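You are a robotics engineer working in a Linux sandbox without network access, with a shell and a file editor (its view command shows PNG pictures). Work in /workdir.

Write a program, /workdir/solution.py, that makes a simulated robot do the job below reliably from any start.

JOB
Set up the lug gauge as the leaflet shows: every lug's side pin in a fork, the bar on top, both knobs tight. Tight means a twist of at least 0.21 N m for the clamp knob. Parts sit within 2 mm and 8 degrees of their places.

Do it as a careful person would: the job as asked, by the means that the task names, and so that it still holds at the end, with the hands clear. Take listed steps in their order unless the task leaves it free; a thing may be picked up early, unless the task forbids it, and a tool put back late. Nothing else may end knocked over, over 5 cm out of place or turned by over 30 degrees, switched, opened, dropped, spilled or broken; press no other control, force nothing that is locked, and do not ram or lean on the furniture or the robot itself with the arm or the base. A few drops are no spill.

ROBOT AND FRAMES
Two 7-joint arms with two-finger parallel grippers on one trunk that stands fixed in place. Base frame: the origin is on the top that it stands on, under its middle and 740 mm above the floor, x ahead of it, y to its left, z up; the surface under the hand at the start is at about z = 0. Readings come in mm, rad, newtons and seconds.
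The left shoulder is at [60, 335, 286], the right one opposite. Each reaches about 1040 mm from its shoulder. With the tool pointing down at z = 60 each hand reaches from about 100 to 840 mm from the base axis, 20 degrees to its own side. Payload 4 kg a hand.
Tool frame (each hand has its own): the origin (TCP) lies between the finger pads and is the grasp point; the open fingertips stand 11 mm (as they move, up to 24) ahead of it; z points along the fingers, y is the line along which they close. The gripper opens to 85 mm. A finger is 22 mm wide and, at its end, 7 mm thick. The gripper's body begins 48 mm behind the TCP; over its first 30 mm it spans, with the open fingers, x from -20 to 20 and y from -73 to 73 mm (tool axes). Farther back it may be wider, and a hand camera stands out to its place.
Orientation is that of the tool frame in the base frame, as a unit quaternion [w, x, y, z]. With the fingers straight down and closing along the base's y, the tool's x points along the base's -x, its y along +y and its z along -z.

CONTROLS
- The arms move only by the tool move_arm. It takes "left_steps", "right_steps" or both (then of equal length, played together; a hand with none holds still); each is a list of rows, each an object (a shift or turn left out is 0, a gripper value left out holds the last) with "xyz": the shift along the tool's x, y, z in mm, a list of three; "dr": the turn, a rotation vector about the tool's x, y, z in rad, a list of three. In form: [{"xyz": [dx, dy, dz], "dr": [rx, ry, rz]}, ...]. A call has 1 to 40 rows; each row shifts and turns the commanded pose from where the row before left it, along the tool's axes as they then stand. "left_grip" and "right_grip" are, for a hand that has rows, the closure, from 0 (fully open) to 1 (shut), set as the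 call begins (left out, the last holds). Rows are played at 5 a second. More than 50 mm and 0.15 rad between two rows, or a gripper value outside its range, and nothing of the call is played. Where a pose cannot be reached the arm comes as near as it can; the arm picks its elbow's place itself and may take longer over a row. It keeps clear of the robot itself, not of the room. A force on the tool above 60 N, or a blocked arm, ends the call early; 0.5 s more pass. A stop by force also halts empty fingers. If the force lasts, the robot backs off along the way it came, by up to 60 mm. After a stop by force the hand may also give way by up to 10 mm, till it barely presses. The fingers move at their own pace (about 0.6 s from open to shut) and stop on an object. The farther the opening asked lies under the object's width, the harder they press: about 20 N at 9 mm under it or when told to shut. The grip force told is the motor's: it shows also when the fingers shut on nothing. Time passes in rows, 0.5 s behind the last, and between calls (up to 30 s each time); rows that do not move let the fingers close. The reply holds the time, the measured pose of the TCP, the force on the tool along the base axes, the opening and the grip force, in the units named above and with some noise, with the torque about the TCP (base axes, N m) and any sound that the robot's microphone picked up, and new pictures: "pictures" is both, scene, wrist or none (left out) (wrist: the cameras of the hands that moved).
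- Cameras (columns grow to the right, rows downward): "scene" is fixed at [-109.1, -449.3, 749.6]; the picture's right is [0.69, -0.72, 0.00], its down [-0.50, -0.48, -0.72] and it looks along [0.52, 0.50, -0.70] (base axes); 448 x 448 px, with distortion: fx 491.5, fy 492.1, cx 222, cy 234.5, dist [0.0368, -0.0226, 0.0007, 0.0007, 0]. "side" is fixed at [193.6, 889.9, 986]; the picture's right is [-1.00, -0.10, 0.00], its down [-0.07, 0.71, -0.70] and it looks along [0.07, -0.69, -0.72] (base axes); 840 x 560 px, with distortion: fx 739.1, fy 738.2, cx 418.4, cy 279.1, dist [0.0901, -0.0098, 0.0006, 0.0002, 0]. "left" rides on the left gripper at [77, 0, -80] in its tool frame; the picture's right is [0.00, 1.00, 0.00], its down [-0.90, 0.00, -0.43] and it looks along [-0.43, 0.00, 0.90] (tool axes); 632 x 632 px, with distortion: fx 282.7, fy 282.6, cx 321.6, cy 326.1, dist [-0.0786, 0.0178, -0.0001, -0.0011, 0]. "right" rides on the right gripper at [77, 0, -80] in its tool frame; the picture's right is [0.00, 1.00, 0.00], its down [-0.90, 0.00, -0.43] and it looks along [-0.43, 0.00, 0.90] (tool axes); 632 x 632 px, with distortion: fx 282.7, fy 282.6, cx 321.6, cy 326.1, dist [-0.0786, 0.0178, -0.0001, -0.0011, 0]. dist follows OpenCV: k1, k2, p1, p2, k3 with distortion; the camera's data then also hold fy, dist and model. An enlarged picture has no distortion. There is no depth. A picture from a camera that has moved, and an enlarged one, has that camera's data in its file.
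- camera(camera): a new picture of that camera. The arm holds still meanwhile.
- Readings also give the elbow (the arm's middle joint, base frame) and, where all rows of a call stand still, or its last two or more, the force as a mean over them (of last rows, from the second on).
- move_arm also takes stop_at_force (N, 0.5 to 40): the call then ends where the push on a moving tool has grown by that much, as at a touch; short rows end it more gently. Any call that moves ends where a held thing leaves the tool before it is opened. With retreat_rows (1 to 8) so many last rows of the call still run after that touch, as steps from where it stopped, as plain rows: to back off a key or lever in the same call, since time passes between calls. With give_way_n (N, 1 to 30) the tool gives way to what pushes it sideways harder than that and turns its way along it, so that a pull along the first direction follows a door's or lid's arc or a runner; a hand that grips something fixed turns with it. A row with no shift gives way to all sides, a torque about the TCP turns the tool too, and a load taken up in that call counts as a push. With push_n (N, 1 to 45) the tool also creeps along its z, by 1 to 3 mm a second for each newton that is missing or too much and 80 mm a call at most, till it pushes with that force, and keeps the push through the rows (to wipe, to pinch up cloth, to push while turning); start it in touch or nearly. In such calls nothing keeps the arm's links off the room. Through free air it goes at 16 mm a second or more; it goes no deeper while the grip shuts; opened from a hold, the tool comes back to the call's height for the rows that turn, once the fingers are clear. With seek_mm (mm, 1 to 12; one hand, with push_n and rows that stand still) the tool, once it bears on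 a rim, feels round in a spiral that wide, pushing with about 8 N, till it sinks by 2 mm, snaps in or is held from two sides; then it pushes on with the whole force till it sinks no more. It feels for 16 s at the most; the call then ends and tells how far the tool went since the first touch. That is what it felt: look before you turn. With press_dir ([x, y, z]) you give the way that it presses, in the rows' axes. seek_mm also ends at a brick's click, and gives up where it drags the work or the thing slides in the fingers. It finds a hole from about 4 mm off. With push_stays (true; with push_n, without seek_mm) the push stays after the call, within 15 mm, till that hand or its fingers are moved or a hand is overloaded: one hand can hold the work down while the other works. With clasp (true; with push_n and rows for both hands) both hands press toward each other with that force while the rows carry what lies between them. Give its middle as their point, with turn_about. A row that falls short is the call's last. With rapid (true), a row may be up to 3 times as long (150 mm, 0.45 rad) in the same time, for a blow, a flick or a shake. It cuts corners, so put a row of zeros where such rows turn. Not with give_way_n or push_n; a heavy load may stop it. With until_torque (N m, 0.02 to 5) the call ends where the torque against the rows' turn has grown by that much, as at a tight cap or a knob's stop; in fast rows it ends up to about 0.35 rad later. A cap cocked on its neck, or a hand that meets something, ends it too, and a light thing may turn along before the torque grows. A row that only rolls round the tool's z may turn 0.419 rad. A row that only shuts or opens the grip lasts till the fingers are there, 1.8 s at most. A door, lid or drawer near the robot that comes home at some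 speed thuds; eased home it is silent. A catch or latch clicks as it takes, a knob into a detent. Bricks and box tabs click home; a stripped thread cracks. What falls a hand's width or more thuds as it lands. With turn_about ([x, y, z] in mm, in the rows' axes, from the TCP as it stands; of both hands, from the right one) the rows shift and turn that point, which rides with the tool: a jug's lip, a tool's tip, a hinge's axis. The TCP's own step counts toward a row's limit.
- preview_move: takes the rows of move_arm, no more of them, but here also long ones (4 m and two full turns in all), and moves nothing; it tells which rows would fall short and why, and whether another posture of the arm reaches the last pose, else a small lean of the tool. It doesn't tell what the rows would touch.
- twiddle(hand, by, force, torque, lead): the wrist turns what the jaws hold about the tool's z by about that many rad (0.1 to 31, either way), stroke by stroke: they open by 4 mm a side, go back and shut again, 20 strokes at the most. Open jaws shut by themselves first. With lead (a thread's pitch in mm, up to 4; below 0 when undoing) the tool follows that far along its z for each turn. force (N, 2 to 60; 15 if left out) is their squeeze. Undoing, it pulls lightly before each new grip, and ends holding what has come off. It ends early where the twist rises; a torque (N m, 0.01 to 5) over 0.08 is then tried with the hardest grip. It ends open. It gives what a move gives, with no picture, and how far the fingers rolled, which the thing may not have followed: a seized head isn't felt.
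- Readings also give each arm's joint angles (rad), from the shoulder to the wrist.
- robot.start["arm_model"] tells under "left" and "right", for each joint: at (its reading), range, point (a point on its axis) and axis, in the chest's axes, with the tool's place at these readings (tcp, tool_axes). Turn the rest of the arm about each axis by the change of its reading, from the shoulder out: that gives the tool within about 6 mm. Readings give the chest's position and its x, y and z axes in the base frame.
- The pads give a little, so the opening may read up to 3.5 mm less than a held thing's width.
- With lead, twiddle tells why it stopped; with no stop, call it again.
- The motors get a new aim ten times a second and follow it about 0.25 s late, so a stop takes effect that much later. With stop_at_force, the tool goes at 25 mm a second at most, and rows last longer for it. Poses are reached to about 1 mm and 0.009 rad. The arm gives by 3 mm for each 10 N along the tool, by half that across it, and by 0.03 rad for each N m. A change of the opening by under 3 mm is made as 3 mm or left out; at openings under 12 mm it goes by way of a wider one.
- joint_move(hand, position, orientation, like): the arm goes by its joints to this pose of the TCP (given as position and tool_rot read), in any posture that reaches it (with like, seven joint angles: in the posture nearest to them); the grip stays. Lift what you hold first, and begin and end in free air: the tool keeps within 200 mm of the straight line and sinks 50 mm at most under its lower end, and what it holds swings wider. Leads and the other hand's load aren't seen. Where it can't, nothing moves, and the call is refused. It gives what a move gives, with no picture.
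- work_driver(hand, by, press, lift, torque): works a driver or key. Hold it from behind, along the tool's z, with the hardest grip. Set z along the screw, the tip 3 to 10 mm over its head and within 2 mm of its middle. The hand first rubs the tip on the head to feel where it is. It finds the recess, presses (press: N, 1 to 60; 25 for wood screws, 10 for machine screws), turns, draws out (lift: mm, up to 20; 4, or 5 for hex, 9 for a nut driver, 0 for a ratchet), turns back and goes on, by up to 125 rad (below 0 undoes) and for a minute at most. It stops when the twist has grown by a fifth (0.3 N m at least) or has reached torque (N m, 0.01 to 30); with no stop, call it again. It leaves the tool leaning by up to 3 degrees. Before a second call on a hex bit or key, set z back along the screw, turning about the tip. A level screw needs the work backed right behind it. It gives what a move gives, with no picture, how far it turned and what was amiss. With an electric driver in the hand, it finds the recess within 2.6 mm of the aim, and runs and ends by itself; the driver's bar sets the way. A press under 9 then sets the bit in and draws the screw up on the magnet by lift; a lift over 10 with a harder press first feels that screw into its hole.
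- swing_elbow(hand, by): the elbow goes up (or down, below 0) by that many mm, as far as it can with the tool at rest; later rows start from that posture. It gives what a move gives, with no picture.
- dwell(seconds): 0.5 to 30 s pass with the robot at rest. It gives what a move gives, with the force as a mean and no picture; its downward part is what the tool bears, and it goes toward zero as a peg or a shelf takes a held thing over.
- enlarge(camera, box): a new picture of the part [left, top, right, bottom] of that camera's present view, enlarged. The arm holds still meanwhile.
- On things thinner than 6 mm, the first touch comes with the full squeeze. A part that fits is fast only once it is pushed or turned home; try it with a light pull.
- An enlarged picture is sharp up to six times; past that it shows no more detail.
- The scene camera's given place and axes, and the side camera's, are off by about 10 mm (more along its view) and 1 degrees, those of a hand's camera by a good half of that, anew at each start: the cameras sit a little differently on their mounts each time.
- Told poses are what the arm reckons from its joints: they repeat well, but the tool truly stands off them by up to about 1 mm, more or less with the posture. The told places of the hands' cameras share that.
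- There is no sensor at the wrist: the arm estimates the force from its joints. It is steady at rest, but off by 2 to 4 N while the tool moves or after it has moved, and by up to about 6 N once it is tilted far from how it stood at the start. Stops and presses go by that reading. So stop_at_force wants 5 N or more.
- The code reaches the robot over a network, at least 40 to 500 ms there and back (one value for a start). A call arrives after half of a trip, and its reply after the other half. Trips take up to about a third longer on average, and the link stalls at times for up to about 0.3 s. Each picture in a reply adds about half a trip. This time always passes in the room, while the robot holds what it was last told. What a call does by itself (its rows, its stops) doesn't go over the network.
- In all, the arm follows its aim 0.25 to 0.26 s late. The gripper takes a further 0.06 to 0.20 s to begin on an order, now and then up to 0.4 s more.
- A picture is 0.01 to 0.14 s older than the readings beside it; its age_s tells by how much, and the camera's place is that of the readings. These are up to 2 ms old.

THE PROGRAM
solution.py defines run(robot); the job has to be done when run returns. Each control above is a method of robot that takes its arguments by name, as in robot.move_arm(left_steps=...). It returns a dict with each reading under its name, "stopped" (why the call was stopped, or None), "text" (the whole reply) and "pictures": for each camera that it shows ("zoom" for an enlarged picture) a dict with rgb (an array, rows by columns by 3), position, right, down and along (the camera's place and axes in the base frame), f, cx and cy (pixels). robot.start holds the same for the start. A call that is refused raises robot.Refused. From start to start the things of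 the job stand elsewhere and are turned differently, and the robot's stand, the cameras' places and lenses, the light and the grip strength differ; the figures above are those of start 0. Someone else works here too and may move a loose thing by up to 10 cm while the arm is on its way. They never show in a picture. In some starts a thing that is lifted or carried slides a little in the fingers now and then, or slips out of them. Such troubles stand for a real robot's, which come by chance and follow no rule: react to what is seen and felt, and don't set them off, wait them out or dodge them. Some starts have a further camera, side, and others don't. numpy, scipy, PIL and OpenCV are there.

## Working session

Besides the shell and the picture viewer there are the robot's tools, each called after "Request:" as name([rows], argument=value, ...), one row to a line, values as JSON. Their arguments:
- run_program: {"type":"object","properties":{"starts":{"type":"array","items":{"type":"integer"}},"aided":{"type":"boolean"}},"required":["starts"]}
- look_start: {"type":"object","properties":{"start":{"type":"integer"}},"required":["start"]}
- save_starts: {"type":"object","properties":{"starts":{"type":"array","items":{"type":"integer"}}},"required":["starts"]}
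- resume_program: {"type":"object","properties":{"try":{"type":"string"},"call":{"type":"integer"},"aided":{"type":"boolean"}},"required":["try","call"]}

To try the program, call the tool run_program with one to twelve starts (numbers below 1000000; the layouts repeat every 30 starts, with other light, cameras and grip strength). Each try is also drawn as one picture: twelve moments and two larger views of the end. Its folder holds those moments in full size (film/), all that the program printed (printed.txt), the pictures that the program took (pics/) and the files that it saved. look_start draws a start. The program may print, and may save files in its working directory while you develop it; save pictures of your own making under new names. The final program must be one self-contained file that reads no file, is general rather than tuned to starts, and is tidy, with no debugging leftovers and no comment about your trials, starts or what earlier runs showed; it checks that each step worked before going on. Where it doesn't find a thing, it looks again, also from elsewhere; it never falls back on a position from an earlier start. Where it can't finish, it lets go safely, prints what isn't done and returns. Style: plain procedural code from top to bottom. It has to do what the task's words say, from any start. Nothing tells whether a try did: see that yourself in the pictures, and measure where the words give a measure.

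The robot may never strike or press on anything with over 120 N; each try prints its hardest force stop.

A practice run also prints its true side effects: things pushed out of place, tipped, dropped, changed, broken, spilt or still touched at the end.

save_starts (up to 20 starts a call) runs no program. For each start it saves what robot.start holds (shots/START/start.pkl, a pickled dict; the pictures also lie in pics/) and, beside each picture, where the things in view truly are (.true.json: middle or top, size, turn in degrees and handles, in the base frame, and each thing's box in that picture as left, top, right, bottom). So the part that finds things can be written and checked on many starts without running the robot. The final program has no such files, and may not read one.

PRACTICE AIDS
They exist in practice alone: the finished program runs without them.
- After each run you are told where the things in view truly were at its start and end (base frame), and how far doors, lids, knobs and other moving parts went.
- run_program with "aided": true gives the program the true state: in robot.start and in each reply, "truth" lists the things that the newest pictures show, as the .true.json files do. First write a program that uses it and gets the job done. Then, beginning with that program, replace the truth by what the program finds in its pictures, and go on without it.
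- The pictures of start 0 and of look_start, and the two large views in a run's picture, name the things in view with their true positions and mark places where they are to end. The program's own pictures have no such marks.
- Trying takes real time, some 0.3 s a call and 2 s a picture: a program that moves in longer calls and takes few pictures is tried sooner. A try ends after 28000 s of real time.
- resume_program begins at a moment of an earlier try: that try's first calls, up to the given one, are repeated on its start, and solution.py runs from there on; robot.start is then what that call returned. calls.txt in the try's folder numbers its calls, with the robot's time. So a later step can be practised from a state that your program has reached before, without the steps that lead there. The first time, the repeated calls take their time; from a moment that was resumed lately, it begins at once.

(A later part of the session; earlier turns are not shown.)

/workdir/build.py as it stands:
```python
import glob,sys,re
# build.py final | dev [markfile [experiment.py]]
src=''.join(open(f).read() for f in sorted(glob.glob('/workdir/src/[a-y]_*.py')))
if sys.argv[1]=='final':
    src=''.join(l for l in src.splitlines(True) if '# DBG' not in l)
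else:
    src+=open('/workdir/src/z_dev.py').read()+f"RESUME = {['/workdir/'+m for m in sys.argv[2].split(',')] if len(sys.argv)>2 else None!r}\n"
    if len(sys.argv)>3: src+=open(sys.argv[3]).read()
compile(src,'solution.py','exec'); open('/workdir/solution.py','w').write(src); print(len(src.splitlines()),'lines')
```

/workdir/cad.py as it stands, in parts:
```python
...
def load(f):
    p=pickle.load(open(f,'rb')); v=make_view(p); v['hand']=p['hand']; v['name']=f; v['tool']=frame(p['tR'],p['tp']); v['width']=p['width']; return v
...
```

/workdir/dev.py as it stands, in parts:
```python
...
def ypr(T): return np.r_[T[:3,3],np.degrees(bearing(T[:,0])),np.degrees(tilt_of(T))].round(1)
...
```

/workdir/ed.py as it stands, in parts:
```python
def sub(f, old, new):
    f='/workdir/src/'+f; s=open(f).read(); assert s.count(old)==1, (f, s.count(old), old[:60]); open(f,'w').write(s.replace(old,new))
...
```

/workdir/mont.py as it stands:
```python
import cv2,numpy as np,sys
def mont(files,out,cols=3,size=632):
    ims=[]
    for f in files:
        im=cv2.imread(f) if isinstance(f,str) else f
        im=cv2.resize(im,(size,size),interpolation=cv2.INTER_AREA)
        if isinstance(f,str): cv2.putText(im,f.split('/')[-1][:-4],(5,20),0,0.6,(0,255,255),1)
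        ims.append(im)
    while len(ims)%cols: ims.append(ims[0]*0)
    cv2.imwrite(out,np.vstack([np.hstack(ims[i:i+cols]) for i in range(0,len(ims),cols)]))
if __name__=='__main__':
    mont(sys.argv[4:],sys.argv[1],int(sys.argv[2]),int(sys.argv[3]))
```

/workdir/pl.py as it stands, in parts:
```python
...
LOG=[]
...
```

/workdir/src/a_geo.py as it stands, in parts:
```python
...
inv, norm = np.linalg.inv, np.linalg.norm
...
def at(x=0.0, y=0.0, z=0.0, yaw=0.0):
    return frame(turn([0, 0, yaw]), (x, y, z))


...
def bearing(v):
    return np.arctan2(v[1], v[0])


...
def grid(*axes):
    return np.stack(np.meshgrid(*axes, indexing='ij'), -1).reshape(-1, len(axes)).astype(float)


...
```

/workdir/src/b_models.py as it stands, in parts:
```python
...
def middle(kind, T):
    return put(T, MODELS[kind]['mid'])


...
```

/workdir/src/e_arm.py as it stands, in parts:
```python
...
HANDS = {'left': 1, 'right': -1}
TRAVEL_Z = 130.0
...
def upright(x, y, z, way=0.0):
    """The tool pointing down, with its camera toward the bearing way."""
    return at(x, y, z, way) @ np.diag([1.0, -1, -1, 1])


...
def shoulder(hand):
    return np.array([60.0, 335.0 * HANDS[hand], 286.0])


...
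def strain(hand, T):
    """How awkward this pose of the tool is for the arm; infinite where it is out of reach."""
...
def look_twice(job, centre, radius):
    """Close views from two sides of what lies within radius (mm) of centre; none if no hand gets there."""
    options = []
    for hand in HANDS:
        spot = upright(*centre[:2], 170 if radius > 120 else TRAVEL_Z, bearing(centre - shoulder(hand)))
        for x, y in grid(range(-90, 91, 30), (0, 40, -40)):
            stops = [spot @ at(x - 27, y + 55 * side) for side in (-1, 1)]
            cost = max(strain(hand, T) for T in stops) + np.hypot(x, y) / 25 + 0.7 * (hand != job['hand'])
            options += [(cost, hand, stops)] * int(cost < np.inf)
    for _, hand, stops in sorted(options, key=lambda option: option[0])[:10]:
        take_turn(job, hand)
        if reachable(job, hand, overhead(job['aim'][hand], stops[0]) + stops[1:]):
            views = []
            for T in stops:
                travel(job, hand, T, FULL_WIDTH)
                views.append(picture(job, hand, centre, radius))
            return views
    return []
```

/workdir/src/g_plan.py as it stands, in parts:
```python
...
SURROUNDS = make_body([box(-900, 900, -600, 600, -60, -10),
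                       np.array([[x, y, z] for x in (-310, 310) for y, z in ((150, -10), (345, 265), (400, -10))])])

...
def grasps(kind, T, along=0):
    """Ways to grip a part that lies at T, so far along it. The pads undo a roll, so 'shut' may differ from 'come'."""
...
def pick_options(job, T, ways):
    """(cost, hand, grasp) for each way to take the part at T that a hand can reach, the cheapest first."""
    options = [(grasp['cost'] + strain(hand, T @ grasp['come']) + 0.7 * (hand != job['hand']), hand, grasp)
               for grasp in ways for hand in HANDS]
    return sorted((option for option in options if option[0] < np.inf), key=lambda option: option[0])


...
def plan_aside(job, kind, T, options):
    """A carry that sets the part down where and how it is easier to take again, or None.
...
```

```bash
cd /workdir && sed -n 195,275p runs/055_start147/log.txt | cut -c1-220; ls runs/055_start148 | grep -E "d11[5-7]|d12[0-1]"
```

```text
seated [ 0.02  0.15 -0.17] [ 0.07 -0.05 -0.15] 0.65
mark step 328 d 75
===== bar 550.9
close bar left [512.4 143.4  -6.9  88.9   1.8] 0.26
close bar left [518.1  85.6  35.   89.7  10.6] 0.24
close bar left [517.7 108.3  14.9  89.4   4.8] 0.25
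TROUBLE no bar part was found 613.5
base [381.9 -27.2  27.1 -91.4   0. ] [0.63, 0.63, 0.47]
base [381.8 -27.8  27.4 -91.4   0. ] [0.61, 0.62, 0.61, 0.61, 0.61, 0.61]
base [381.8 -27.8  27.4 -91.4   0. ] [0.54]
  shares bar [np.float64(0.85), np.float64(0.85), np.float64(0.82), np.float64(0.82)]
survey bar [[470, -31, 24]]
  shares knob [np.float64(0.52), np.float64(0.52), np.float64(0.45), np.float64(0.42), np.float64(0.38), np.float64(0.32)]
survey knob [[311, 259, 18], [321, -343, 19], [392, -40, 41], [390, -108, 43], [391, -74, 44]]
mark step 363 d 83
===== bar 660.1
close bar left [468.4 -30.9  19.3  88.7   1. ] 0.82
seated [ 0.15 -0.32 -0.19] [-0.57  0.08  0.23] 0.63
seated [-0.   -0.2   0.01] [-0.17  0.04 -0.65] 0.67
seated [ 0.4  -0.36 -0.05] [0.07 0.27 0.23] 0.66
seated [-0.18 -0.25  0.05] [ 0.12  0.14 -0.31] 0.62
seated [ 0.24 -0.22  0.12] [ 0.1   0.17 -0.26] 0.7
seated [ 0.18 -0.14 -0.08] [0.32 0.17 0.35] 0.67
plan left 0.0 z [ 0.  0. -1.] y [0. 1. 0.] tcp [ 0.    0.   26.19] open 28 twist -0.87 -0.76 span 556.0
pregrasp [-0.03 -0.26 -0.06] [-0.2   0.05 -0.02] 0.83
  press [-0.61 -0.22  0.11] [ 3. -1.  3.] [0.3, -1.4, 2.1]
grip 18.0 24.1 [0.2, -1.5, 2.3]
DROP bar [   1.2   60.8   76.5 -179.9    0.7]
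TROUBLE test drop bar 701.3
base [381.9 -27.4  27.3 -91.4   0. ] [0.64, 0.12, 0.11]
base [381.6 -27.7  27.  -91.4   0. ] [0.62, 0.63, 0.63, 0.62, 0.63, 0.63]
base [381.6 -27.7  27.  -91.4   0. ] [0.55]
  shares bar [np.float64(0.82), np.float64(0.82), np.float64(0.81), np.float64(0.64)]
survey bar [[442, -31, 17]]
  shares knob [np.float64(0.56), np.float64(0.5), np.float64(0.44), np.float64(0.39), np.float64(0.39), np.float64(0.35)]
survey knob [[310, 259, 18], [321, -344, 19], [440, -160, 14], [382, -80, 40], [380, -113, 50]]
seated [-0.64  0.73  0.  ] [ 2.79  0.39 -0.04] 0.21
mark step 410 d 95
===== bar 744.4
close bar left [439.4 -31.2  11.1  89.    4.8] 0.77
seated [ 0.13 -0.35 -0.13] [-0.74  0.03  0.23] 0.64
seated [-0.02 -0.19  0.06] [-0.16  0.07 -0.68] 0.66
seated [ 0.38 -0.33  0.02] [0.08 0.27 0.22] 0.67
seated [-0.2  -0.24  0.04] [ 0.13  0.06 -0.32] 0.62
seated [ 0.23 -0.21  0.11] [ 0.13  0.16 -0.34] 0.7
seated [ 0.23 -0.14 -0.03] [0.21 0.08 0.26] 0.67
plan left 8.4 z [ 0.    0.1  -0.99] y [0.   0.99 0.1 ] tcp [ 0.   -2.42 28.07] open 24 twist -0.9 -0.76 span 577.0
pregrasp [-0.1   0.04 -0.23] [0.04 3.14 0.  ] 0.85
  press [ 0.04 -0.71  0.22] [-0. -6. -5.] [1.6, -1.4, -0.6]
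grip 18.7 24.1 [0.6, -1.3, -0.4]
hover 40 held [-0.79  0.58  1.16] [ 0.44 -0.62  0.08] 0.66 base [ 0.32 -0.13  0.59] -0.07 0.65 18.7
hover 28 held [-0.09 -0.05  0.23] [ 0.24 -0.09  0.  ] 0.67 base [0.12 0.22 0.02] 0.07 0.65 18.7
  settle [0.32 0.05 0.49] [ 1. -0. -3.]
  catch 3.5 [-7.5  0.3] 0.71 [0.3, -0.4, -1.7] [-5. -1.  4.]
  catch 6.5 [-14.09  -0.64] 0.69 [-0.7, -1.4, -1.5] [-2.  1.  2.]
hover 40 held [ 0.69 -0.6  -1.38] [-0.19 -3.19  0.02] 0.64 base [ 0.3  -0.01  0.43] 0.01 0.68 18.0
hover 28 held [-0.21  0.03  0.38] [ 0.03 -0.34  0.03] 0.63 base [ 0.02  0.05 -0.07] 0.0 0.69 18.0
  settle [0.43 0.17 0.12] [-4. -4.  2.]
  catch 3.5 [-2.01 -3.61] 0.65 [-0.6, -1.2, -1.7] [ 3. -2. -1.]
  catch 6.5 [-5.72 -6.99] 0.68 [0.6, -0.9, -1.2] [ 2. -2.  3.]
  press [-0.04  0.88 -0.01] [ 5. -1.  3.] [1.7, -0.4, 0.1]
lack 0.01
seated [-0.15  0.54  0.37] [ 0.27 -0.15 -0.09] 0.77
mark step 454 d 109
===== knob 853.0
close knob left [309.9 258.7  11.3  -7.1   0.7] 0.69
plan left 0.4 z [ 0.  0. -1.] y [-0.97 -0.26  0.  ] tcp [ 0.   0.  29.6] open 38.8 twist -1.13 -1.24 span 266.0
pregrasp [-0.1   0.17 -0.06] [-0.38  0.61  0.08] 0.71
  press [-0.01  0.23  0.23] [ 3. -2.  1.] [1.5, 0.3, 1.3]
grip 28.8 23.9 [1.6, 0.4, 1.6]
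hover 40 held [-0.43  0.02  1.59] [-0.05  0.85  0.  ] 0.75 base [-0.35 -0.27  0.1 ] 0.01 0.49 28.8
hover 19 held [-0.06  0.01  0.07] [-0.05  0.03 -0.01] 0.77 base [-0.11 -0.14  0.31] 0.03 0.55 28.8
  settle [-0.3   0.37  0.14] [-3. -2.  4.]
  press [ 0.07 -0.47 -0.16] [-3. -2.  4.] [1.0, 0.2, -0.2]
lack 0.16
rise left - [ 0.17 -0.15  7.15] 0.63 bar [-0.96  0.08  0.59] 0.72 886.0
mark step 478 d 115
===== knob 886.0
close knob right [ 320.2 -342.8   11.2   -4.9    1.4] 0.65
plan right 0.5 z [ 0.  0. -1.] y [-0.97 -0.26  0.  ] tcp [ 0.   0.  29.6] open 38.8 twist -1.34 -1.31 span 262.0
pregrasp [-0.27 -0.46 -0.71] [-1.28  0.85 -0.35] 0.73
d115_close_knob.jpg
d115_close_knob.pkl
d116_close_knob.jpg
d116_close_knob.pkl
d117_pre_knob.jpg
d117_pre_knob.pkl
d120_close_knob.jpg
d120_close_knob.pkl
d121_close_knob.jpg
d121_close_knob.pkl
```

```bash
cd /workdir && python mont.py m1.jpg 3 500 runs/055_start148/d115_close_knob.jpg runs/055_start148/d117_pre_knob.jpg runs/055_start148/d120_close_knob.jpg runs/055_start148/film/11_1160s.png runs/055_start168/film/11_*.png && python - <<'E'
import json,glob,numpy as np
for s in range(30):
    th={}
    for f in glob.glob(f'shots/{s}/pics/*.true.json'):
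        d=json.load(open(f))
        for t in d['things']: th.setdefault(t['name'],t)
    b,l=th['gauge kit board'],th.get('gauge leaflet')
    if not l: continue
    a=np.radians(b['yaw']); R=np.array([[np.cos(a),np.sin(a)],[-np.sin(a),np.cos(a)]])
    print(s,b['centre'],b['yaw'],(R@(np.array(l['centre'][:2])-b['centre'][:2])).round(),l['yaw'],l['size'],[k for k in th if not k.startswith(('gauge','plated','nest','clamp'))])
E
```

```text
0 [310.0, -20.0, 9.0] -90.0 [  0. 259.] -90.0 [420.0, 193.0, 265.0] ['yellow cloth']
1 [336.0, 5.0, 9.0] -85.0 [-18. 287.] -90.0 [420.0, 193.0, 265.0] []
2 [360.0, 130.0, 9.0] -90.0 [ 97. 254.] -90.0 [420.0, 193.0, 265.0] ['white tray']
3 [358.0, -2.0, 9.0] -92.0 [  9. 262.] -90.0 [420.0, 193.0, 265.0] []
4 [295.0, -10.0, 9.0] -92.0 [  0. 275.] -90.0 [420.0, 193.0, 265.0] []
5 [359.0, 49.0, 9.0] -90.0 [ 52. 268.] -90.0 [420.0, 193.0, 265.0] ['yellow cloth']
6 [310.0, 30.0, 9.0] -90.0 [  0. 260.] -90.0 [420.0, 193.0, 265.0] []
7 [310.0, 130.0, 9.0] -90.0 [ 34. 262.] -90.0 [420.0, 193.0, 265.0] ['white tray']
8 [300.0, 15.0, 9.0] -92.0 [-40. 276.] -90.0 [420.0, 193.0, 265.0] []
9 [360.0, 180.0, 9.0] -90.0 [  0. 260.] -90.0 [420.0, 193.0, 265.0] ['yellow cloth']
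10 [362.0, -6.0, 9.0] -90.0 [ 29. 267.] -90.0 [420.0, 193.0, 265.0] ['yellow cloth']
11 [360.0, -20.0, 9.0] -90.0 [ 17. 265.] -92.0 [420.0, 193.0, 265.0] ['yellow cloth']
12 [310.0, 30.0, 9.0] -90.0 [  0. 260.] -90.0 [420.0, 193.0, 265.0] ['white tray']
13 [304.0, 78.0, 9.0] -91.0 [ -7. 266.] -90.0 [420.0, 193.0, 265.0] ['white tray']
14 [295.0, 140.0, 9.0] -90.0 [ 23. 276.] -89.0 [420.0, 193.0, 265.0] ['white tray']
15 [360.0, -20.0, 9.0] -90.0 [  0. 260.] -90.0 [420.0, 193.0, 265.0] []
16 [306.0, 19.0, 9.0] -90.0 [-19. 267.] -92.0 [420.0, 193.0, 265.0] ['yellow cloth']
17 [360.0, -20.0, 9.0] -90.0 [ 65. 263.] -89.0 [420.0, 193.0, 265.0] []
18 [260.0, 80.0, 9.0] -90.0 [ 49. 272.] -90.0 [420.0, 193.0, 265.0] ['white tray']
19 [312.0, 33.0, 9.0] -89.0 [  8. 258.] -90.0 [420.0, 193.0, 265.0] []
20 [310.0, -70.0, 9.0] -90.0 [  2. 261.] -91.0 [420.0, 193.0, 265.0] []
21 [310.0, 30.0, 9.0] -90.0 [  0. 260.] -90.0 [420.0, 193.0, 265.0] ['white tray']
22 [260.0, 30.0, 9.0] -90.0 [ 12. 262.] -88.0 [420.0, 193.0, 265.0] []
23 [348.0, -5.0, 9.0] -93.0 [  1. 272.] -90.0 [420.0, 193.0, 265.0] []
24 [310.0, 30.0, 9.0] -90.0 [ 31. 260.] -89.0 [420.0, 193.0, 265.0] []
25 [310.0, 30.0, 9.0] -90.0 [-18. 263.] -91.0 [420.0, 193.0, 265.0] ['yellow cloth']
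26 [362.0, -8.0, 9.0] -90.0 [ 69. 259.] -89.0 [420.0, 193.0, 265.0] []
27 [357.0, -28.0, 9.0] -91.0 [-30. 265.] -89.0 [420.0, 193.0, 265.0] ['yellow cloth']
28 [313.0, 44.0, 9.0] -90.0 [ 39. 265.] -90.0 [420.0, 193.0, 265.0] []
29 [315.0, 38.0, 9.0] -90.0 [-14. 262.] -91.0 [420.0, 193.0, 265.0] []
```

View /workdir/m1.jpg

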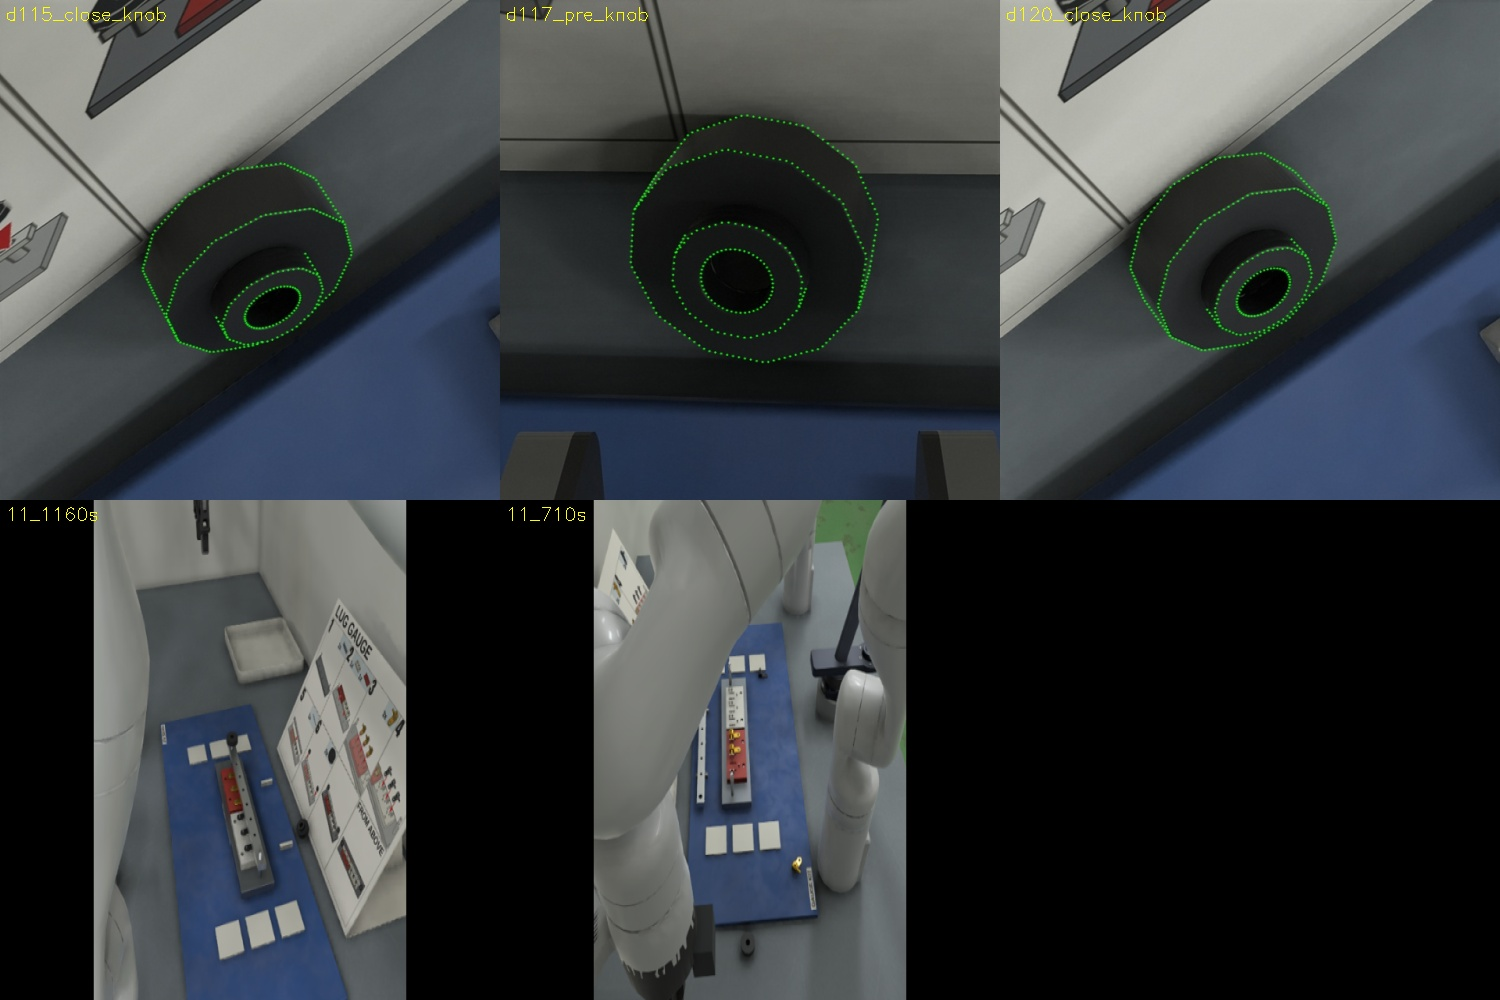

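```bash
cd /workdir && sed -n 265,273p runs/055_start148/log.txt | cut -c1-220; cat t6.py; cat x3.py; cat ed.py; cat pl.py
```

```text
mark step 488 d 114
===== knob 879.1
close knob left [467.3  -3.9  20.8   7.6 146.7] 0.58
plan left 11.8 z [-0.03 -0.19  0.98] y [-0.14  0.97  0.19] tcp [ -4.96   7.09 -19.2 ] open 29 twist 1.0 0.97 span 443.0
pregrasp [-0.56  0.07 -0.07] [0.22 0.16 0.17] 0.61
  press [ 0.73 -0.1   0.07] [-2.  5.  5.] [0.1, -0.5, 0.3]
grip 0.0 22.2 [-1.3, -2.4, 4.5]
TROUBLE the part is not between the fingers 905.9
base [339.   43.9  27.  -90.4   0. ] [0.67, 0.64, 0.47]
exec(open('/workdir/pl.py').read().split("def mkjob")[0])
def one(a):
    run,m,d,kind=a
    job=pickle.load(open(f'runs/{run}/mark{m}.pkl','rb'))[0]
    T=pickle.load(open(f'runs/{run}/d{d:03d}_close_{kind}.pkl','rb'))['things'][0][1]
    job['loose'][kind]=[U for U in job['loose'][kind] if norm((middle(kind,U)-middle(kind,T))[:2])>12]
    t0=time.time(); o=pick_options(job,T,grasps(kind,T)); p=plan_aside(job,kind,T,o); t1=time.time()
    out=[f"{run} {ypr(T)} {p and (LOG[-1],ypr(p['goal']),(T@p['come'])[:3,2])} {t1-t0:.0f}s"]
    ps=pick_options(job,T,pinches(kind,T,obstacles_of(job,kind))); out.append(f'{len(ps)} pinches {time.time()-t1:.0f}s')
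    p=plan_carry(job,kind,T,ps,free_places(job,kind,T[:3,:3])); out.append(str(p and (LOG[-1],p['way']['centre'],(T@p['come'])[:3,2])))
    return '\n'.join(out)
if __name__=='__main__':
  with Pool(2) as P:
    for o in P.imap(one,[('046_start141',307,77,'black'),('043_start134',359,68,'gold'),('042_start90',341,1,'gold'),('042_start90',374,7,'gold'),('046_start141',178,47,'black')]): print(o)
def experiment(job):
    kind, seat = steps_left(job)[0]
    set_part(job, kind, seat)
def sub(f, old, new):
    f='/workdir/src/'+f; s=open(f).read(); assert s.count(old)==1, (f, s.count(old), old[:60]); open(f,'w').write(s.replace(old,new))
def cut(f, a, b, new):
    f='/workdir/src/'+f; s=open(f).read(); i=s.index(a); j=s.index(b,i) if b else len(s); open(f,'w').write(s[:i]+new+s[j:])
exec(open('/workdir/dev.py').read())
LOG=[]
def log(*a): LOG.append(' '.join(map(str,a)))
def reachable(*a): return True
def take_turn(job,h): job['hand']=h
def tool_of(job,h): return upright(360,300*HANDS[h],260)
def mkjob(s):
    d=pickle.load(open(f'data/{s}.pkl','rb')); t={x['name']:x for x in d['truth']}
    def lev(n,z): c=t[n]['centre']; return at(c[0],c[1],z,np.radians(t[n]['yaw']))
    job={'board':lev('gauge kit board',10),'base':lev('gauge base',26),'placed':[],'hand':'left','wary':0,'loose':{k:[] for k in HOLDS}}
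    for k,T,q,_ in pickle.load(open(f'data/pose{s}.pkl','rb')): job['loose'][k].append(T)
    if s==21:
        S=pickle.load(open('data/side21.pkl','rb')); S=S[0] if isinstance(S,tuple) else S
        job['loose']['black']=[S if norm((middle('black',S)-middle('black',U))[:2])<15 else U for U in job['loose']['black']]
    job['loose']['bar']=[lev('gauge bar',t['gauge bar']['centre'][2]-5)]
    return job
def goals_of(job,kind,seat):
    return [job['base']@seat@at(yaw=a) for a in {'bar':(0,np.pi),'knob':np.arange(12)*np.pi/6}.get(kind,(0,))]
def one(s):
    job=mkjob(s); out=[]
    for kind,seat in STEPS:
        T=job['loose'][kind].pop(0); t0=time.time()
        for k in range(3):
            o=pick_options(job,T,grasps(kind,T)); p=plan_carry(job,kind,T,o,goals_of(job,kind,seat))
            if p:
                if p['cost']>6 or k: out.append(f"{s} {kind} {ypr(T)} {LOG[-1]} {time.time()-t0:.0f}s")
                break
            p=plan_aside(job,kind,T,o)
            out.append(f"{s} {kind} {ypr(T)} ASIDE {p and LOG[-1]} -> {p and ypr(p['goal'])} {time.time()-t0:.0f}s")
            if not p: break
            T=p['goal']
            if tilt_of(T)<0.5: T=at(*T[:2,3],10,bearing(T[:,0]))
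        job['placed'].append((kind,seat))
    return out
if __name__=='__main__':
    with Pool(2) as P:
        for o in P.imap(one,[int(a) for a in sys.argv[1:]] or range(30)): print(*o,sep='\n',end='\n' if o else '',flush=True)
```

```bash
cd /workdir && python - <<'E'
from ed import *
sub('g_plan.py','((150, -10), (345, 265), (400, -10))','((160, -10), (345, 265), (400, -10))')
sub('e_arm.py','grid(range(-90, 91, 30), (0, 40, -40))','grid(range(-90, 211, 30), (0, 40, -40))')
E
cat > t19.py <<'E'
exec(open('/workdir/pl.py').read().split("def mkjob")[0])
def one(a):
    run,m,d,kind=a
    job=pickle.load(open(f'runs/{run}/mark{m}.pkl','rb'))[0]
    T=pickle.load(open(f'runs/{run}/d{d:03d}_close_{kind}.pkl','rb'))['things'][0][1]
    job['loose'][kind]=[U for U in job['loose'][kind] if norm((middle(kind,U)-middle(kind,T))[:2])>12]
    t0=time.time(); o=pick_options(job,T,grasps(kind,T)); p=plan_aside(job,kind,T,o); t1=time.time()
    return f"{run} {ypr(T)} {p and (LOG[-1],ypr(p['goal']),(T@p['come'])[:3,2])} {t1-t0:.0f}s"
if __name__=='__main__':
  with Pool(2) as P:
    for o in P.imap(one,[('055_start148',488,115,'knob'),('055_start148',519,120,'knob')]): print(o)
E
python t19.py
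```

```text
055_start148 [467.3  -3.9  20.8   7.6 146.7] ('plan left 13.4 z [-0.65 -0.28  0.7 ] y [ 0.33 -0.94 -0.07] tcp [ 10.97   5.44 -10.49] open 38.8 twist -2.65 -0.34 span 606.0', array([243.5,  -8.2,  26.1, 149.4,  99. ]), array([-0.18,  0.13, -0.97])) 8s
055_start148 [470.7  -5.9  20.4   4.1 152. ] ('plan left 10.0 z [-0.22 -0.17  0.96] y [-0.28  0.95  0.1 ] tcp [ -0.81   2.12 -12.31] open 38.8 twist 0.71 2.05 span 517.0', array([242. ,  11.1,  29.8,  63.7, 152. ]), array([ 0.24,  0.17, -0.95])) 8s
```

```bash
cd /workdir && python build.py dev runs/055_start168/mark194.pkl,runs/055_start148/mark519.pkl x3.py
```

```text
1727 lines
```

Request:
resume_program(try="055_start168", call=194)

```text
start 168: the program ran to its end; ended at 457 s after 22 calls; force stops 0; side effects: none; picture: runs/056_start168/film.png
truly, at the start (base frame, mm): gauge base middle [285.0, 80.0, 42.0], turned -90.0 degrees; plated lug middle [205.0, 121.0, 18.0], turned 62.0 degrees; plated lug middle [394.0, 259.0, 18.0], turned 129.0 degrees; plated lug middle [212.0, 285.0, 22.0], turned 174.0 degrees; nest block middle [112.0, 217.0, 19.0], turned -39.0 degrees; plated lug middle [390.0, -140.0, 18.0], turned -120.0 degrees; plated lug middle [345.0, -109.0, 22.0], turned -91.0 degrees; plated lug middle [196.0, -87.0, 18.0], turned 177.0 degrees; nest block middle [167.0, 18.0, 20.0], turned 158.0 degrees; gauge bar middle [372.0, 80.0, 23.0], turned -90.0 degrees; clamp knob middle [270.0, 441.0, 8.0], turned -143.0 degrees; clamp knob middle [332.0, -239.0, 18.0], turned 155.0 degrees; gauge leaflet middle [532.0, 31.0, 133.0], turned -90.0 degrees; gauge kit board middle [260.0, 80.0, 9.0], turned -90.0 degrees
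truly, at the end (base frame, mm): gauge base middle [285.0, 80.0, 42.0], turned -90.0 degrees; plated lug middle [285.0, 101.0, 46.0], turned 179.0 degrees; plated lug middle [285.0, 134.0, 46.0], turned 180.0 degrees; plated lug middle [285.0, 168.0, 46.0], turned 179.0 degrees; nest block middle [282.0, 135.0, 36.0], turned -90.0 degrees; plated lug middle [390.0, -140.0, 18.0], turned -120.0 degrees; plated lug middle [345.0, -109.0, 22.0], turned -91.0 degrees; plated lug middle [196.0, -87.0, 18.0], turned 177.0 degrees; nest block middle [283.0, 25.0, 36.0], turned -90.0 degrees; gauge bar middle [372.0, 80.0, 23.0], turned -90.0 degrees; clamp knob middle [270.0, 441.0, 8.0], turned -143.0 degrees; clamp knob middle [332.0, -239.0, 18.0], turned 155.0 degrees; gauge kit board middle [260.0, 80.0, 9.0], turned -90.0 degrees; gauge leaflet middle [532.0, 31.0, 133.0], turned -90.0 degrees; yellow cloth middle [269.0, -452.0, 18.0], its own corners [[202.0, -386.0, 1.0], [166.0, -471.0, 21.0], [369.0, -481.0, 3.0], [304.0, -350.0, 1.0]], 34% lying open
```

Request:
resume_program(try="055_start148", call=519)

```text
start 148: the program ran to its end; ended at 1081 s after 60 calls; force stops 0; side effects: none; picture: runs/057_start148/film.png
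truly, at the start (base frame, mm): gauge base middle [338.0, 44.0, 42.0], turned -90.0 degrees; plated lug middle [390.0, 248.0, 22.0], turned 166.0 degrees; plated lug middle [326.0, 249.0, 22.0], turned -160.0 degrees; plated lug middle [273.0, 200.0, 18.0], turned -106.0 degrees; nest block middle [200.0, 190.0, 20.0], turned -81.0 degrees; plated lug middle [388.0, -161.0, 22.0], turned -166.0 degrees; plated lug middle [439.0, -169.0, 18.0], turned -67.0 degrees; plated lug middle [277.0, -128.0, 18.0], turned 170.0 degrees; nest block middle [202.0, -117.0, 20.0], turned 92.0 degrees; gauge bar middle [425.0, 44.0, 23.0], turned -90.0 degrees; clamp knob middle [376.0, 302.0, 18.0], turned 107.0 degrees; clamp knob middle [421.0, -254.0, 18.0], turned 116.0 degrees; gauge leaflet middle [578.0, 5.0, 133.0], turned -90.0 degrees; gauge kit board middle [313.0, 44.0, 9.0], turned -90.0 degrees; white tray middle [555.0, 580.0, 15.0], turned -90.0 degrees; yellow cloth middle [319.0, -502.0, 18.0], its own corners [[252.0, -436.0, 1.0], [216.0, -521.0, 21.0], [419.0, -531.0, 3.0], [354.0, -400.0, 1.0]], 34% lying open
truly, at the end (base frame, mm): gauge base middle [338.0, 44.0, 42.0], turned -90.0 degrees; plated lug middle [338.0, 66.0, 46.0], turned 179.0 degrees; plated lug middle [338.0, 99.0, 46.0], turned 179.0 degrees; plated lug middle [339.0, 132.0, 46.0], turned 179.0 degrees; nest block middle [336.0, 99.0, 36.0], turned -91.0 degrees; plated lug middle [337.0, -44.0, 46.0], turned 180.0 degrees; plated lug middle [337.0, -11.0, 46.0], turned 180.0 degrees; plated lug middle [338.0, 22.0, 46.0], turned 180.0 degrees; nest block middle [335.0, -11.0, 36.0], turned -90.0 degrees; gauge bar middle [347.0, 44.0, 55.0], turned -90.0 degrees; clamp knob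 middle [348.0, 172.0, 75.0], turned 60.0 degrees; clamp knob middle [346.0, -84.0, 75.0], turned 0.0 degrees; gauge kit board middle [313.0, 44.0, 9.0], turned -90.0 degrees; gauge leaflet middle [582.0, 5.0, 133.0], turned -90.0 degrees; white tray middle [555.0, 580.0, 15.0], turned -90.0 degrees; yellow cloth middle [319.0, -502.0, 18.0], its own corners [[252.0, -436.0, 1.0], [216.0, -521.0, 21.0], [419.0, -531.0, 3.0], [354.0, -400.0, 1.0]], 34% lying open
```

```bash
cd /workdir && grep -E "close|plan|grip|TROUBLE|preview|rise|seated" runs/056_start168/log.txt runs/057_start148/log.txt | cut -c1-200; cat > t20.py <<'E'
exec(open('/workdir/dev.py').read())
def best(centre,radius):
    o=[]
    for hand in HANDS:
        spot = upright(*centre[:2], 170 if radius > 120 else TRAVEL_Z, bearing(centre - shoulder(hand)))
        for x, y in grid(range(-90, 211, 30), (0, 40, -40)):
            stops = [spot @ at(x - 27, y + 55 * side) for side in (-1, 1)]
            o.append(max(strain(hand, T) for T in stops) + np.hypot(x, y) / 25)
    return min(o)
print('    ',*[f'{y:4d}' for y in range(0,701,35)])
for x in range(20,601,40):
    print(f'{x:4d}',*[f'{best(np.array([x,y,10.]),40):4.1f}' for y in range(0,701,35)])
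E
python t20.py; time python pl.py | cut -c1-200 | grep -c . ; python pl.py 21 | cut -c1-200
```

```text
runs/056_start168/log.txt:close gold left [ 159.5  338.6   11.8 -134.7    0.2] 0.43
runs/056_start168/log.txt:plan left 10.2 z [ 0.1  -0.5  -0.86] y [0.99 0.05 0.09] tcp [-2.31  4.06 31.03] open 17 twist -0.41 -0.61 span 250.0
runs/056_start168/log.txt:grip 10.1 21.6 [1.4, 0.5, 1.6]
runs/056_start168/log.txt:seated [-0.03 -0.77  0.21] [-1.01  0.21  0.06] 0.61
runs/057_start148/log.txt:close knob left [470.7  -6.1  20.1   4.  152.1] 0.58
runs/057_start148/log.txt:plan left 12.1 z [-0.22 -0.17  0.96] y [-0.28  0.95  0.1 ] tcp [ -0.48   2.37 -13.75] open 38.8 twist 0.71 2.05 span 518.0
runs/057_start148/log.txt:grip 29.1 30.3 [0.6, -1.5, 0.6]
runs/057_start148/log.txt:close knob left [247.5  17.6  25.3   3.4 179.8] 0.65
runs/057_start148/log.txt:plan right 10.3 z [0.5  0.5  0.71] y [ 0.71 -0.71  0.  ] tcp [ -8.55  -8.55 -10.58] open 38.8 twist 0.87 1.68 span 508.0
runs/057_start148/log.txt:grip 28.8 31.0 [-1.8, 2.5, -1.2]
runs/057_start148/log.txt:close knob right [247.5  -6.6  25.   29.2  89.8] 0.61
runs/057_start148/log.txt:plan right 5.7 z [-0.68  0.18 -0.71] y [-0.26 -0.97  0.  ] tcp [13.39 -3.59 23.86] open 38.8 twist -2.51 -1.39 span 540.0
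runs/057_start148/log.txt:grip 28.8 30.5 [-1.7, 2.4, 0.0]
runs/057_start148/log.txt:rise right + [ 0.11 -0.12  7.7 ] 0.66 bar [-0.59  0.37  0.05] 0.74 1080.6
        0   35   70  105  140  175  210  245  280  315  350  385  420  455  490  525  560  595  630  665  700
  20  0.0  0.0  0.0  0.0  1.2  2.4  3.6  5.5  7.0  7.9  8.0  7.3  6.1  4.9  3.3  2.0  0.6  0.0  0.0  0.0  0.0
  60  0.0  0.0  0.0  0.0  0.3  1.8  3.3  4.9  6.9  9.0  9.1  7.8  6.4  5.1  3.7  2.1  0.7  0.0  0.0  0.0  0.0
 100  0.0  0.0  0.0  0.0  1.2  2.4  3.6  5.5  7.0  7.9  8.0  7.3  6.1  4.9  3.3  2.0  0.6  0.0  0.0  0.0  0.0
 140  0.0  0.0  0.0  0.0  1.2  2.4  3.7  5.1  5.8  6.5  6.5  6.1  5.2  4.1  2.8  1.6  0.3  0.0  0.0  0.0  0.0
 180  0.0  0.0  0.0  0.0  0.4  1.7  2.7  3.9  4.4  5.0  5.0  4.5  4.0  3.0  1.9  0.7  0.0  0.0  0.0  0.0  0.0
 220  0.0  0.0  0.0  0.0  0.0  0.3  1.6  2.0  3.0  3.3  3.3  3.1  2.6  1.8  0.8  0.0  0.0  0.0  0.0  0.0  0.0
 260  0.0  0.0  0.0  0.0  0.0  0.0  0.0  0.9  1.6  1.8  1.8  1.6  1.0  0.5  0.0  0.0  0.0  0.0  0.0  0.0  0.0
 300  0.0  0.0  0.0  0.0  0.0  0.0  0.0  0.0  0.1  0.2  0.3  0.1  0.0  0.0  0.0  0.0  0.0  0.0  0.0  0.0  0.0
 340  0.0  0.0  0.0  0.0  0.0  0.0  0.0  0.0  0.0  0.0  0.0  0.0  0.0  0.0  0.0  0.0  0.0  0.0  0.0  0.0  0.0
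 380  0.0  0.0  0.0  0.0  0.0  0.0  0.0  0.0  0.0  0.0  0.0  0.0  0.0  0.0  0.0  0.0  0.0  0.0  0.0  0.0  0.0
 420  0.0  0.0  0.0  0.0  0.0  0.0  0.0  0.0  0.0  0.0  0.0  0.0  0.0  0.0  0.0  0.0  0.0  0.0  0.0  0.0  0.0
 460  0.0  0.0  0.0  0.0  0.0  0.0  0.0  0.0  0.0  0.0  0.0  0.0  0.0  0.0  0.0  0.0  0.0  0.0  0.0  0.0  0.0
 500  0.0  0.0  0.0  0.0  0.0  0.0  0.0  0.0  0.0  0.0  0.0  0.0  0.0  0.0  0.0  0.0  0.0  0.0  0.0  0.0  0.0
 540  0.0  0.0  0.0  0.0  0.0  0.0  0.0  0.0  0.0  0.0  0.0  0.0  0.0  0.0  0.0  0.0  0.0  0.0  0.0  0.0  0.0
 580  0.0  0.0  0.0  0.0  0.0  0.0  0.0  0.0  0.0  0.0  0.0  0.0  0.0  0.0  0.0  0.0  0.0  0.0  0.0  0.0  0.3
9
21 black [ 415.7 -162.9   16.2   82.8   89.7] ASIDE plan left 4.8 z [ 0. -1. -0.] y [-1.  0.  0.] tcp [ 0. 21. 16.] open 17 twist 0.81 -1.72 span 625.0 -> [232.5  -9.9  13.2 -30.   35.5] 3s
21 black [232.5  -9.9  13.2 -30.   35.5] plan left 6.1 z [ 0.   -0.12 -0.99] y [1. 0. 0.] tcp [ 0.    0.42 31.93] open 17 twist 2.44 -0.67 span 497.0 5s
real	2m51.445s
user	5m34.677s
sys	0m0.896s
```

```bash
cd /workdir && python mont.py m1.jpg 3 500 runs/056_start168/d00[1-3]*.jpg; grep -h "no longer\|no .* part was found" runs/0[34]*/printed.txt | sort | uniq -c; ls -d runs/0[34]* | wc -l
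```

```text
      2 Setback: no black part was found
      8 Setback: no gold part was found
      3 Setback: no knob part was found
      1 Setback: no red part was found
     20 Setback: the part is no longer where it was
74
```

View /workdir/m1.jpg

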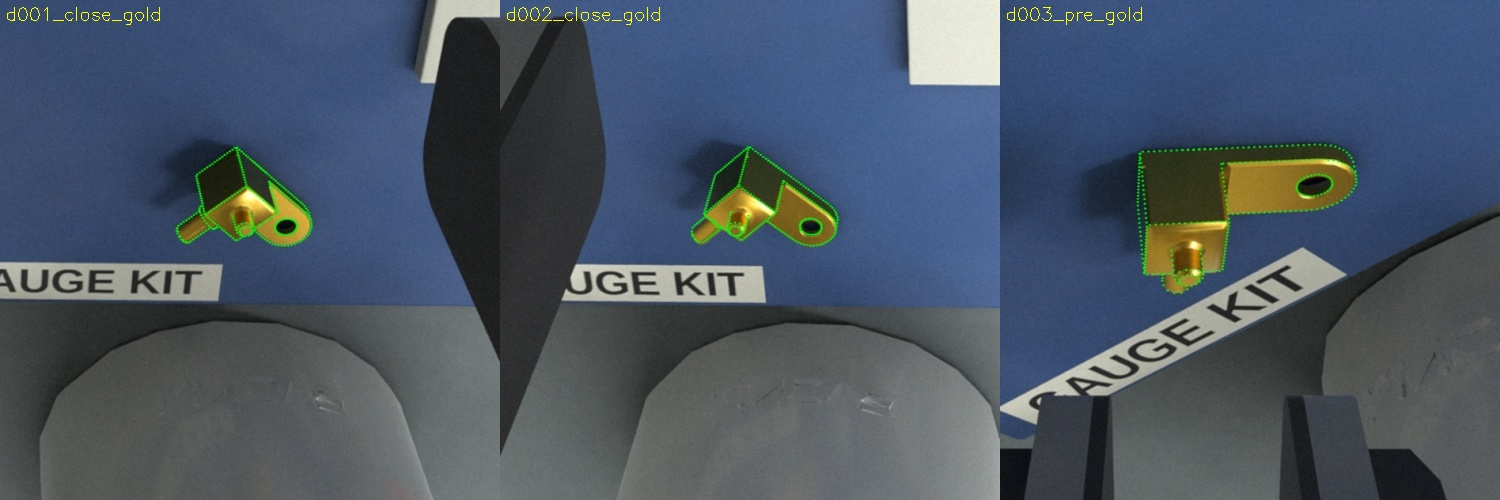

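```bash
cd /workdir && sed -n 1,175p src/c_vis.py
```

```text
# ---------------------------------------------------------------- laying models on pictures

def tone_of(kind, img):
    """A grey picture in which this kind of thing is brighter than what it lies on."""
    red, green, blue = np.moveaxis(2 * np.log(img), 2, 0)
    if kind == 'board':
        return blue - red
    if kind in ('base', 'bar'):
        return red - blue
    if kind == 'red':
        return np.maximum(red - green, 0.45)
    if kind == 'gold':
        return np.maximum(green - blue, 0.35)
    if kind == 'white':
        return red
    return -np.maximum(np.maximum(red, green), blue + 0.5 * (blue - red))


def make_view(pic, cam, tool, width):
    """A picture without distortion, with the places of its camera and of the fingers in it."""
    img = cv2.GaussianBlur(np.sqrt(pic['rgb'].astype(np.float32) + 4) * 16, (0, 0), 0.8)
    noise = np.median(norm(img[:, 2:] - img[:, :-2], axis=2))
    return {'img': img, 'f': pic['f'], 'c': np.array([pic['cx'], pic['cy']]), 'size': np.array(img.shape[1::-1]),
            'grain': max(3.0, 2.5 * noise), 'cam': cam, 'tool': tool, 'width': width,
            'rgb': pic['rgb'],  # DBG
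            'covers': [(make_body(finger_solids(width)), tool, 0.7)]}


def pixels(view, C):
    """Picture places of points given in the camera's frame."""
    return C[:, :2] / np.maximum(C[:, 2:], 1.0) * view['f'] + view['c']


def seen_edges(model, view, T, covers):
    """Indices of the edge points that show with the model at T in the camera's frame."""
    eye = inv(T)[:3, 3]
    ray = eye - model['P']
    ray /= norm(ray, axis=1)[:, None]
    f1, f2 = (ray * model['N1']).sum(1), (ray * model['N2']).sum(1)
    u = pixels(view, put(T, model['P']))
    ok = (f1 * f2 < 0) | (model['sharp'] & (f1 > 0) & (f2 > 0))
    ok &= (np.abs((ray * model['T']).sum(1)) < 0.95) & (u > 4).all(1) & (u < view['size'] - 5).all(1)
    i = np.flatnonzero(ok)
    i = i[~hidden(model, model['P'][i], eye)]
    for body, place, margin in covers:
        back = inv(place) @ view['cam']
        i = i[~hidden(body, put(back @ T, model['P'][i]), back[:3, 3], margin)]
    return i


def edge_profiles(model, view, T, i, reach):
    """Where and how strong the picture's edges are across each edge point, within reach (mm) either way."""
    C = put(T, model['P'][i])
    u = pixels(view, C)
    t = pixels(view, put(T, model['P'][i] + 0.1 * model['T'][i])) - u
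    t /= norm(t, axis=1)[:, None]
    n = np.c_[-t[:, 1], t[:, 0]]
    scale = view['f'] / C[:, 2]
    half = int(np.clip(reach * scale.max() + 3, 5, 70))
    s = np.arange(-half, half + 1, dtype=float)
    line = 0
    for along in (-2, 0, 2):
        q = (u[:, None] + along * t[:, None] + s[None, :, None] * n[:, None]).astype(np.float32)
        line = line + cv2.remap(view['img'], q[..., 0], q[..., 1], cv2.INTER_LINEAR, borderMode=cv2.BORDER_REPLICATE)
    g = norm(line[:, 2:] - line[:, :-2], axis=2) / 3
    left, mid, right = g[:, :-2], g[:, 1:-1], g[:, 2:]
    peak = (mid > left) & (mid >= right)
    place = s[2:-2] + np.where(peak, 0.5 * (left - right) / np.minimum(left - 2 * mid + right, -1e-6), 0)
    strength = np.where(peak, mid ** 2 / (mid ** 2 + view['grain'] ** 2) * (0.6 + 0.4 * mid / (mid + 25)), 0)
    return {'P': model['P'][i], 'u': u, 'n': n, 'scale': scale, 'place': place / scale[:, None], 'strength': strength}


def fit(terms, x, spread, sigmas):
    """Moves the numbers x till the models' edges lie on the pictures' edges.

    A term is (model, view, pose, covers), where pose(x) is the model's place in the camera's frame.
    Each number is held near zero with its spread; the sigmas (mm) are the stages from coarse to fine.
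    Returns x and the share of the edges that were found.
    """
    x, hold = np.array(x, float), 1 / np.array(spread, float) ** 2
    nudge = np.minimum(np.array(spread) * 1e-2, 1e-3)
    found = [np.zeros(1)]
    for sigma in sigmas:
        sets = []
        for model, view, pose, covers in terms:
            T = pose(x)
            i = seen_edges(model, view, T, covers)
            if len(i) > 8:
                prof = edge_profiles(model, view, T, i, 3 * sigma + 0.5)
                moved = [pixels(view, put(pose(x + e), prof['P'])) - prof['u'] for e in np.diag(nudge)]
                sets.append((prof, (np.array(moved) * prof['n']).sum(2).T / nudge / prof['scale'][:, None]))
        if not sets:
            return x, 0.0
        x0 = x.copy()
        for _ in range(5):
            H, g, found = np.diag(hold), -hold * x, []
            for prof, J in sets:
                blur = np.maximum(sigma, 0.7 / prof['scale'])
                off = prof['place'] - (J @ (x - x0))[:, None]
                w = prof['strength'] * np.exp(-0.5 * (off / blur[:, None]) ** 2)
                weight = 1 / (8 * blur ** 2 * (w.sum(1) + 0.25))
                H = H + J.T @ ((weight * w.sum(1))[:, None] * J)
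                g = g + J.T @ (weight * (w * off).sum(1))
                found.append(w.max(1))
            x = x + 1.3 * np.linalg.solve(H, g)
    return x, float(np.concatenate(found).mean())


def fit_group(things, views, pivot, spread, sigmas, covers=(), guess=np.zeros(6)):
    """The rigid shift (base frame) that lays things (kind, T) on the views, and the share of their edges found.

    The spread and the first guess are along and about the pivot's axes.
    """
    back, terms = inv(pivot), []
    for view in views:
        for kind, T in things:
            others = [(MODELS[k], place, 0.0) for k, place in things if place is not T]
            terms.append((MODELS[kind], view, lambda x, A=inv(view['cam']) @ pivot, B=back @ T: A @ step_of(x) @ B,
                          view['covers'] + list(covers) + others))
    x, share = fit(terms, guess, spread, sigmas)
    return pivot @ step_of(x) @ back, share


def fit_pose(kind, views, T, spread, sigmas, covers=()):
    """One thing's refined place; the spread is along and about the base frame's axes."""
    shift, share = fit_group([(kind, T)], views, at(*middle(kind, T)), spread, sigmas, covers)
    return shift @ T, share


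def shadow(body, T, eye, centre, half, res):
    """The body's outline as the eye sees it on the level plane through centre, filled; res mm a pixel."""
    mask = np.zeros((2 * half + 1,) * 2, np.uint8)
    P = put(T, body['corners']) - eye
    flat = eye[:2] + P[:, :2] * (centre[2] - eye[2]) / np.minimum(P[:, 2:], -1)
    u = (((flat - centre[:2]) / res + half) * 8).astype(np.int32)
    for corners in np.split(u, np.cumsum([len(s) for s in body['solids']])[:-1]):
        cv2.fillConvexPoly(mask, cv2.convexHull(corners), 1, shift=3)
    return mask.astype(np.float32)


def flux_map(view, kind, centre, half, res, covers):
    """A level map whose sum over a shape tells how much of its rim has the kind's tone on the inside."""
    a = np.arange(-half, half + 1) * res
    u = pixels(view, put(inv(view['cam']), centre + grid(a, a, [0])[:, [1, 0, 2]]))
    seen = ((u > 2) & (u < view['size'] - 3)).all(1).reshape(len(a), -1).astype(np.float32)
    for body, place, _ in view['covers'] + list(covers):
        seen *= 1 - cv2.dilate(shadow(body, place, view['cam'][:3, 3], centre, half, res), np.ones((5, 5)))
    tone = cv2.GaussianBlur(tone_of(kind, view['img']), (0, 0), 0.4 * res * view['f'] / norm(view['cam'][:3, 3] - centre))
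    u = u.reshape(len(a), -1, 2).astype(np.float32)
    tone = cv2.remap(tone, u, None, cv2.INTER_LINEAR, borderMode=cv2.BORDER_REPLICATE)
    gy, gx = np.gradient(cv2.GaussianBlur(tone, (0, 0), 1.2))
    gain = seen / (cv2.dilate(np.hypot(gx, gy), np.ones((5, 5))) + 0.06)
    return -np.gradient(gx * gain, axis=1) - np.gradient(gy * gain, axis=0), seen


def search(kind, views, centre, reach, res, turns, rises, count, apart, covers=(), doubt=None):
    """The best places (score, T) for the model's outline with its middle within reach (mm) of centre."""
    model = MODELS[kind]
    centre, n, m = np.array(centre, float), int(reach / res), int(1.25 * model['radius'] / res) + 2
    total = np.zeros((len(rises), len(turns), 2 * n + 1, 2 * n + 1), np.float32)
    shown = np.zeros_like(total)
    for view in views:
        eye = view['cam'][:3, 3]
        slides = np.round(np.outer(rises, centre[:2] - eye[:2]) / (eye[2] - centre[2]) / res).astype(int)
        spare = np.abs(slides).max()
        flux, seen = flux_map(view, kind, centre, n + m + spare, res, covers)
        if not seen.any():
            continue
        if reach > 80:
            eye = centre + [0, 0, eye[2] - centre[2]]
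        for k, R in enumerate(turns):
            T = frame(R, centre - R @ model['mid'])
            mask = shadow(model, T, eye, centre, m, res)
```

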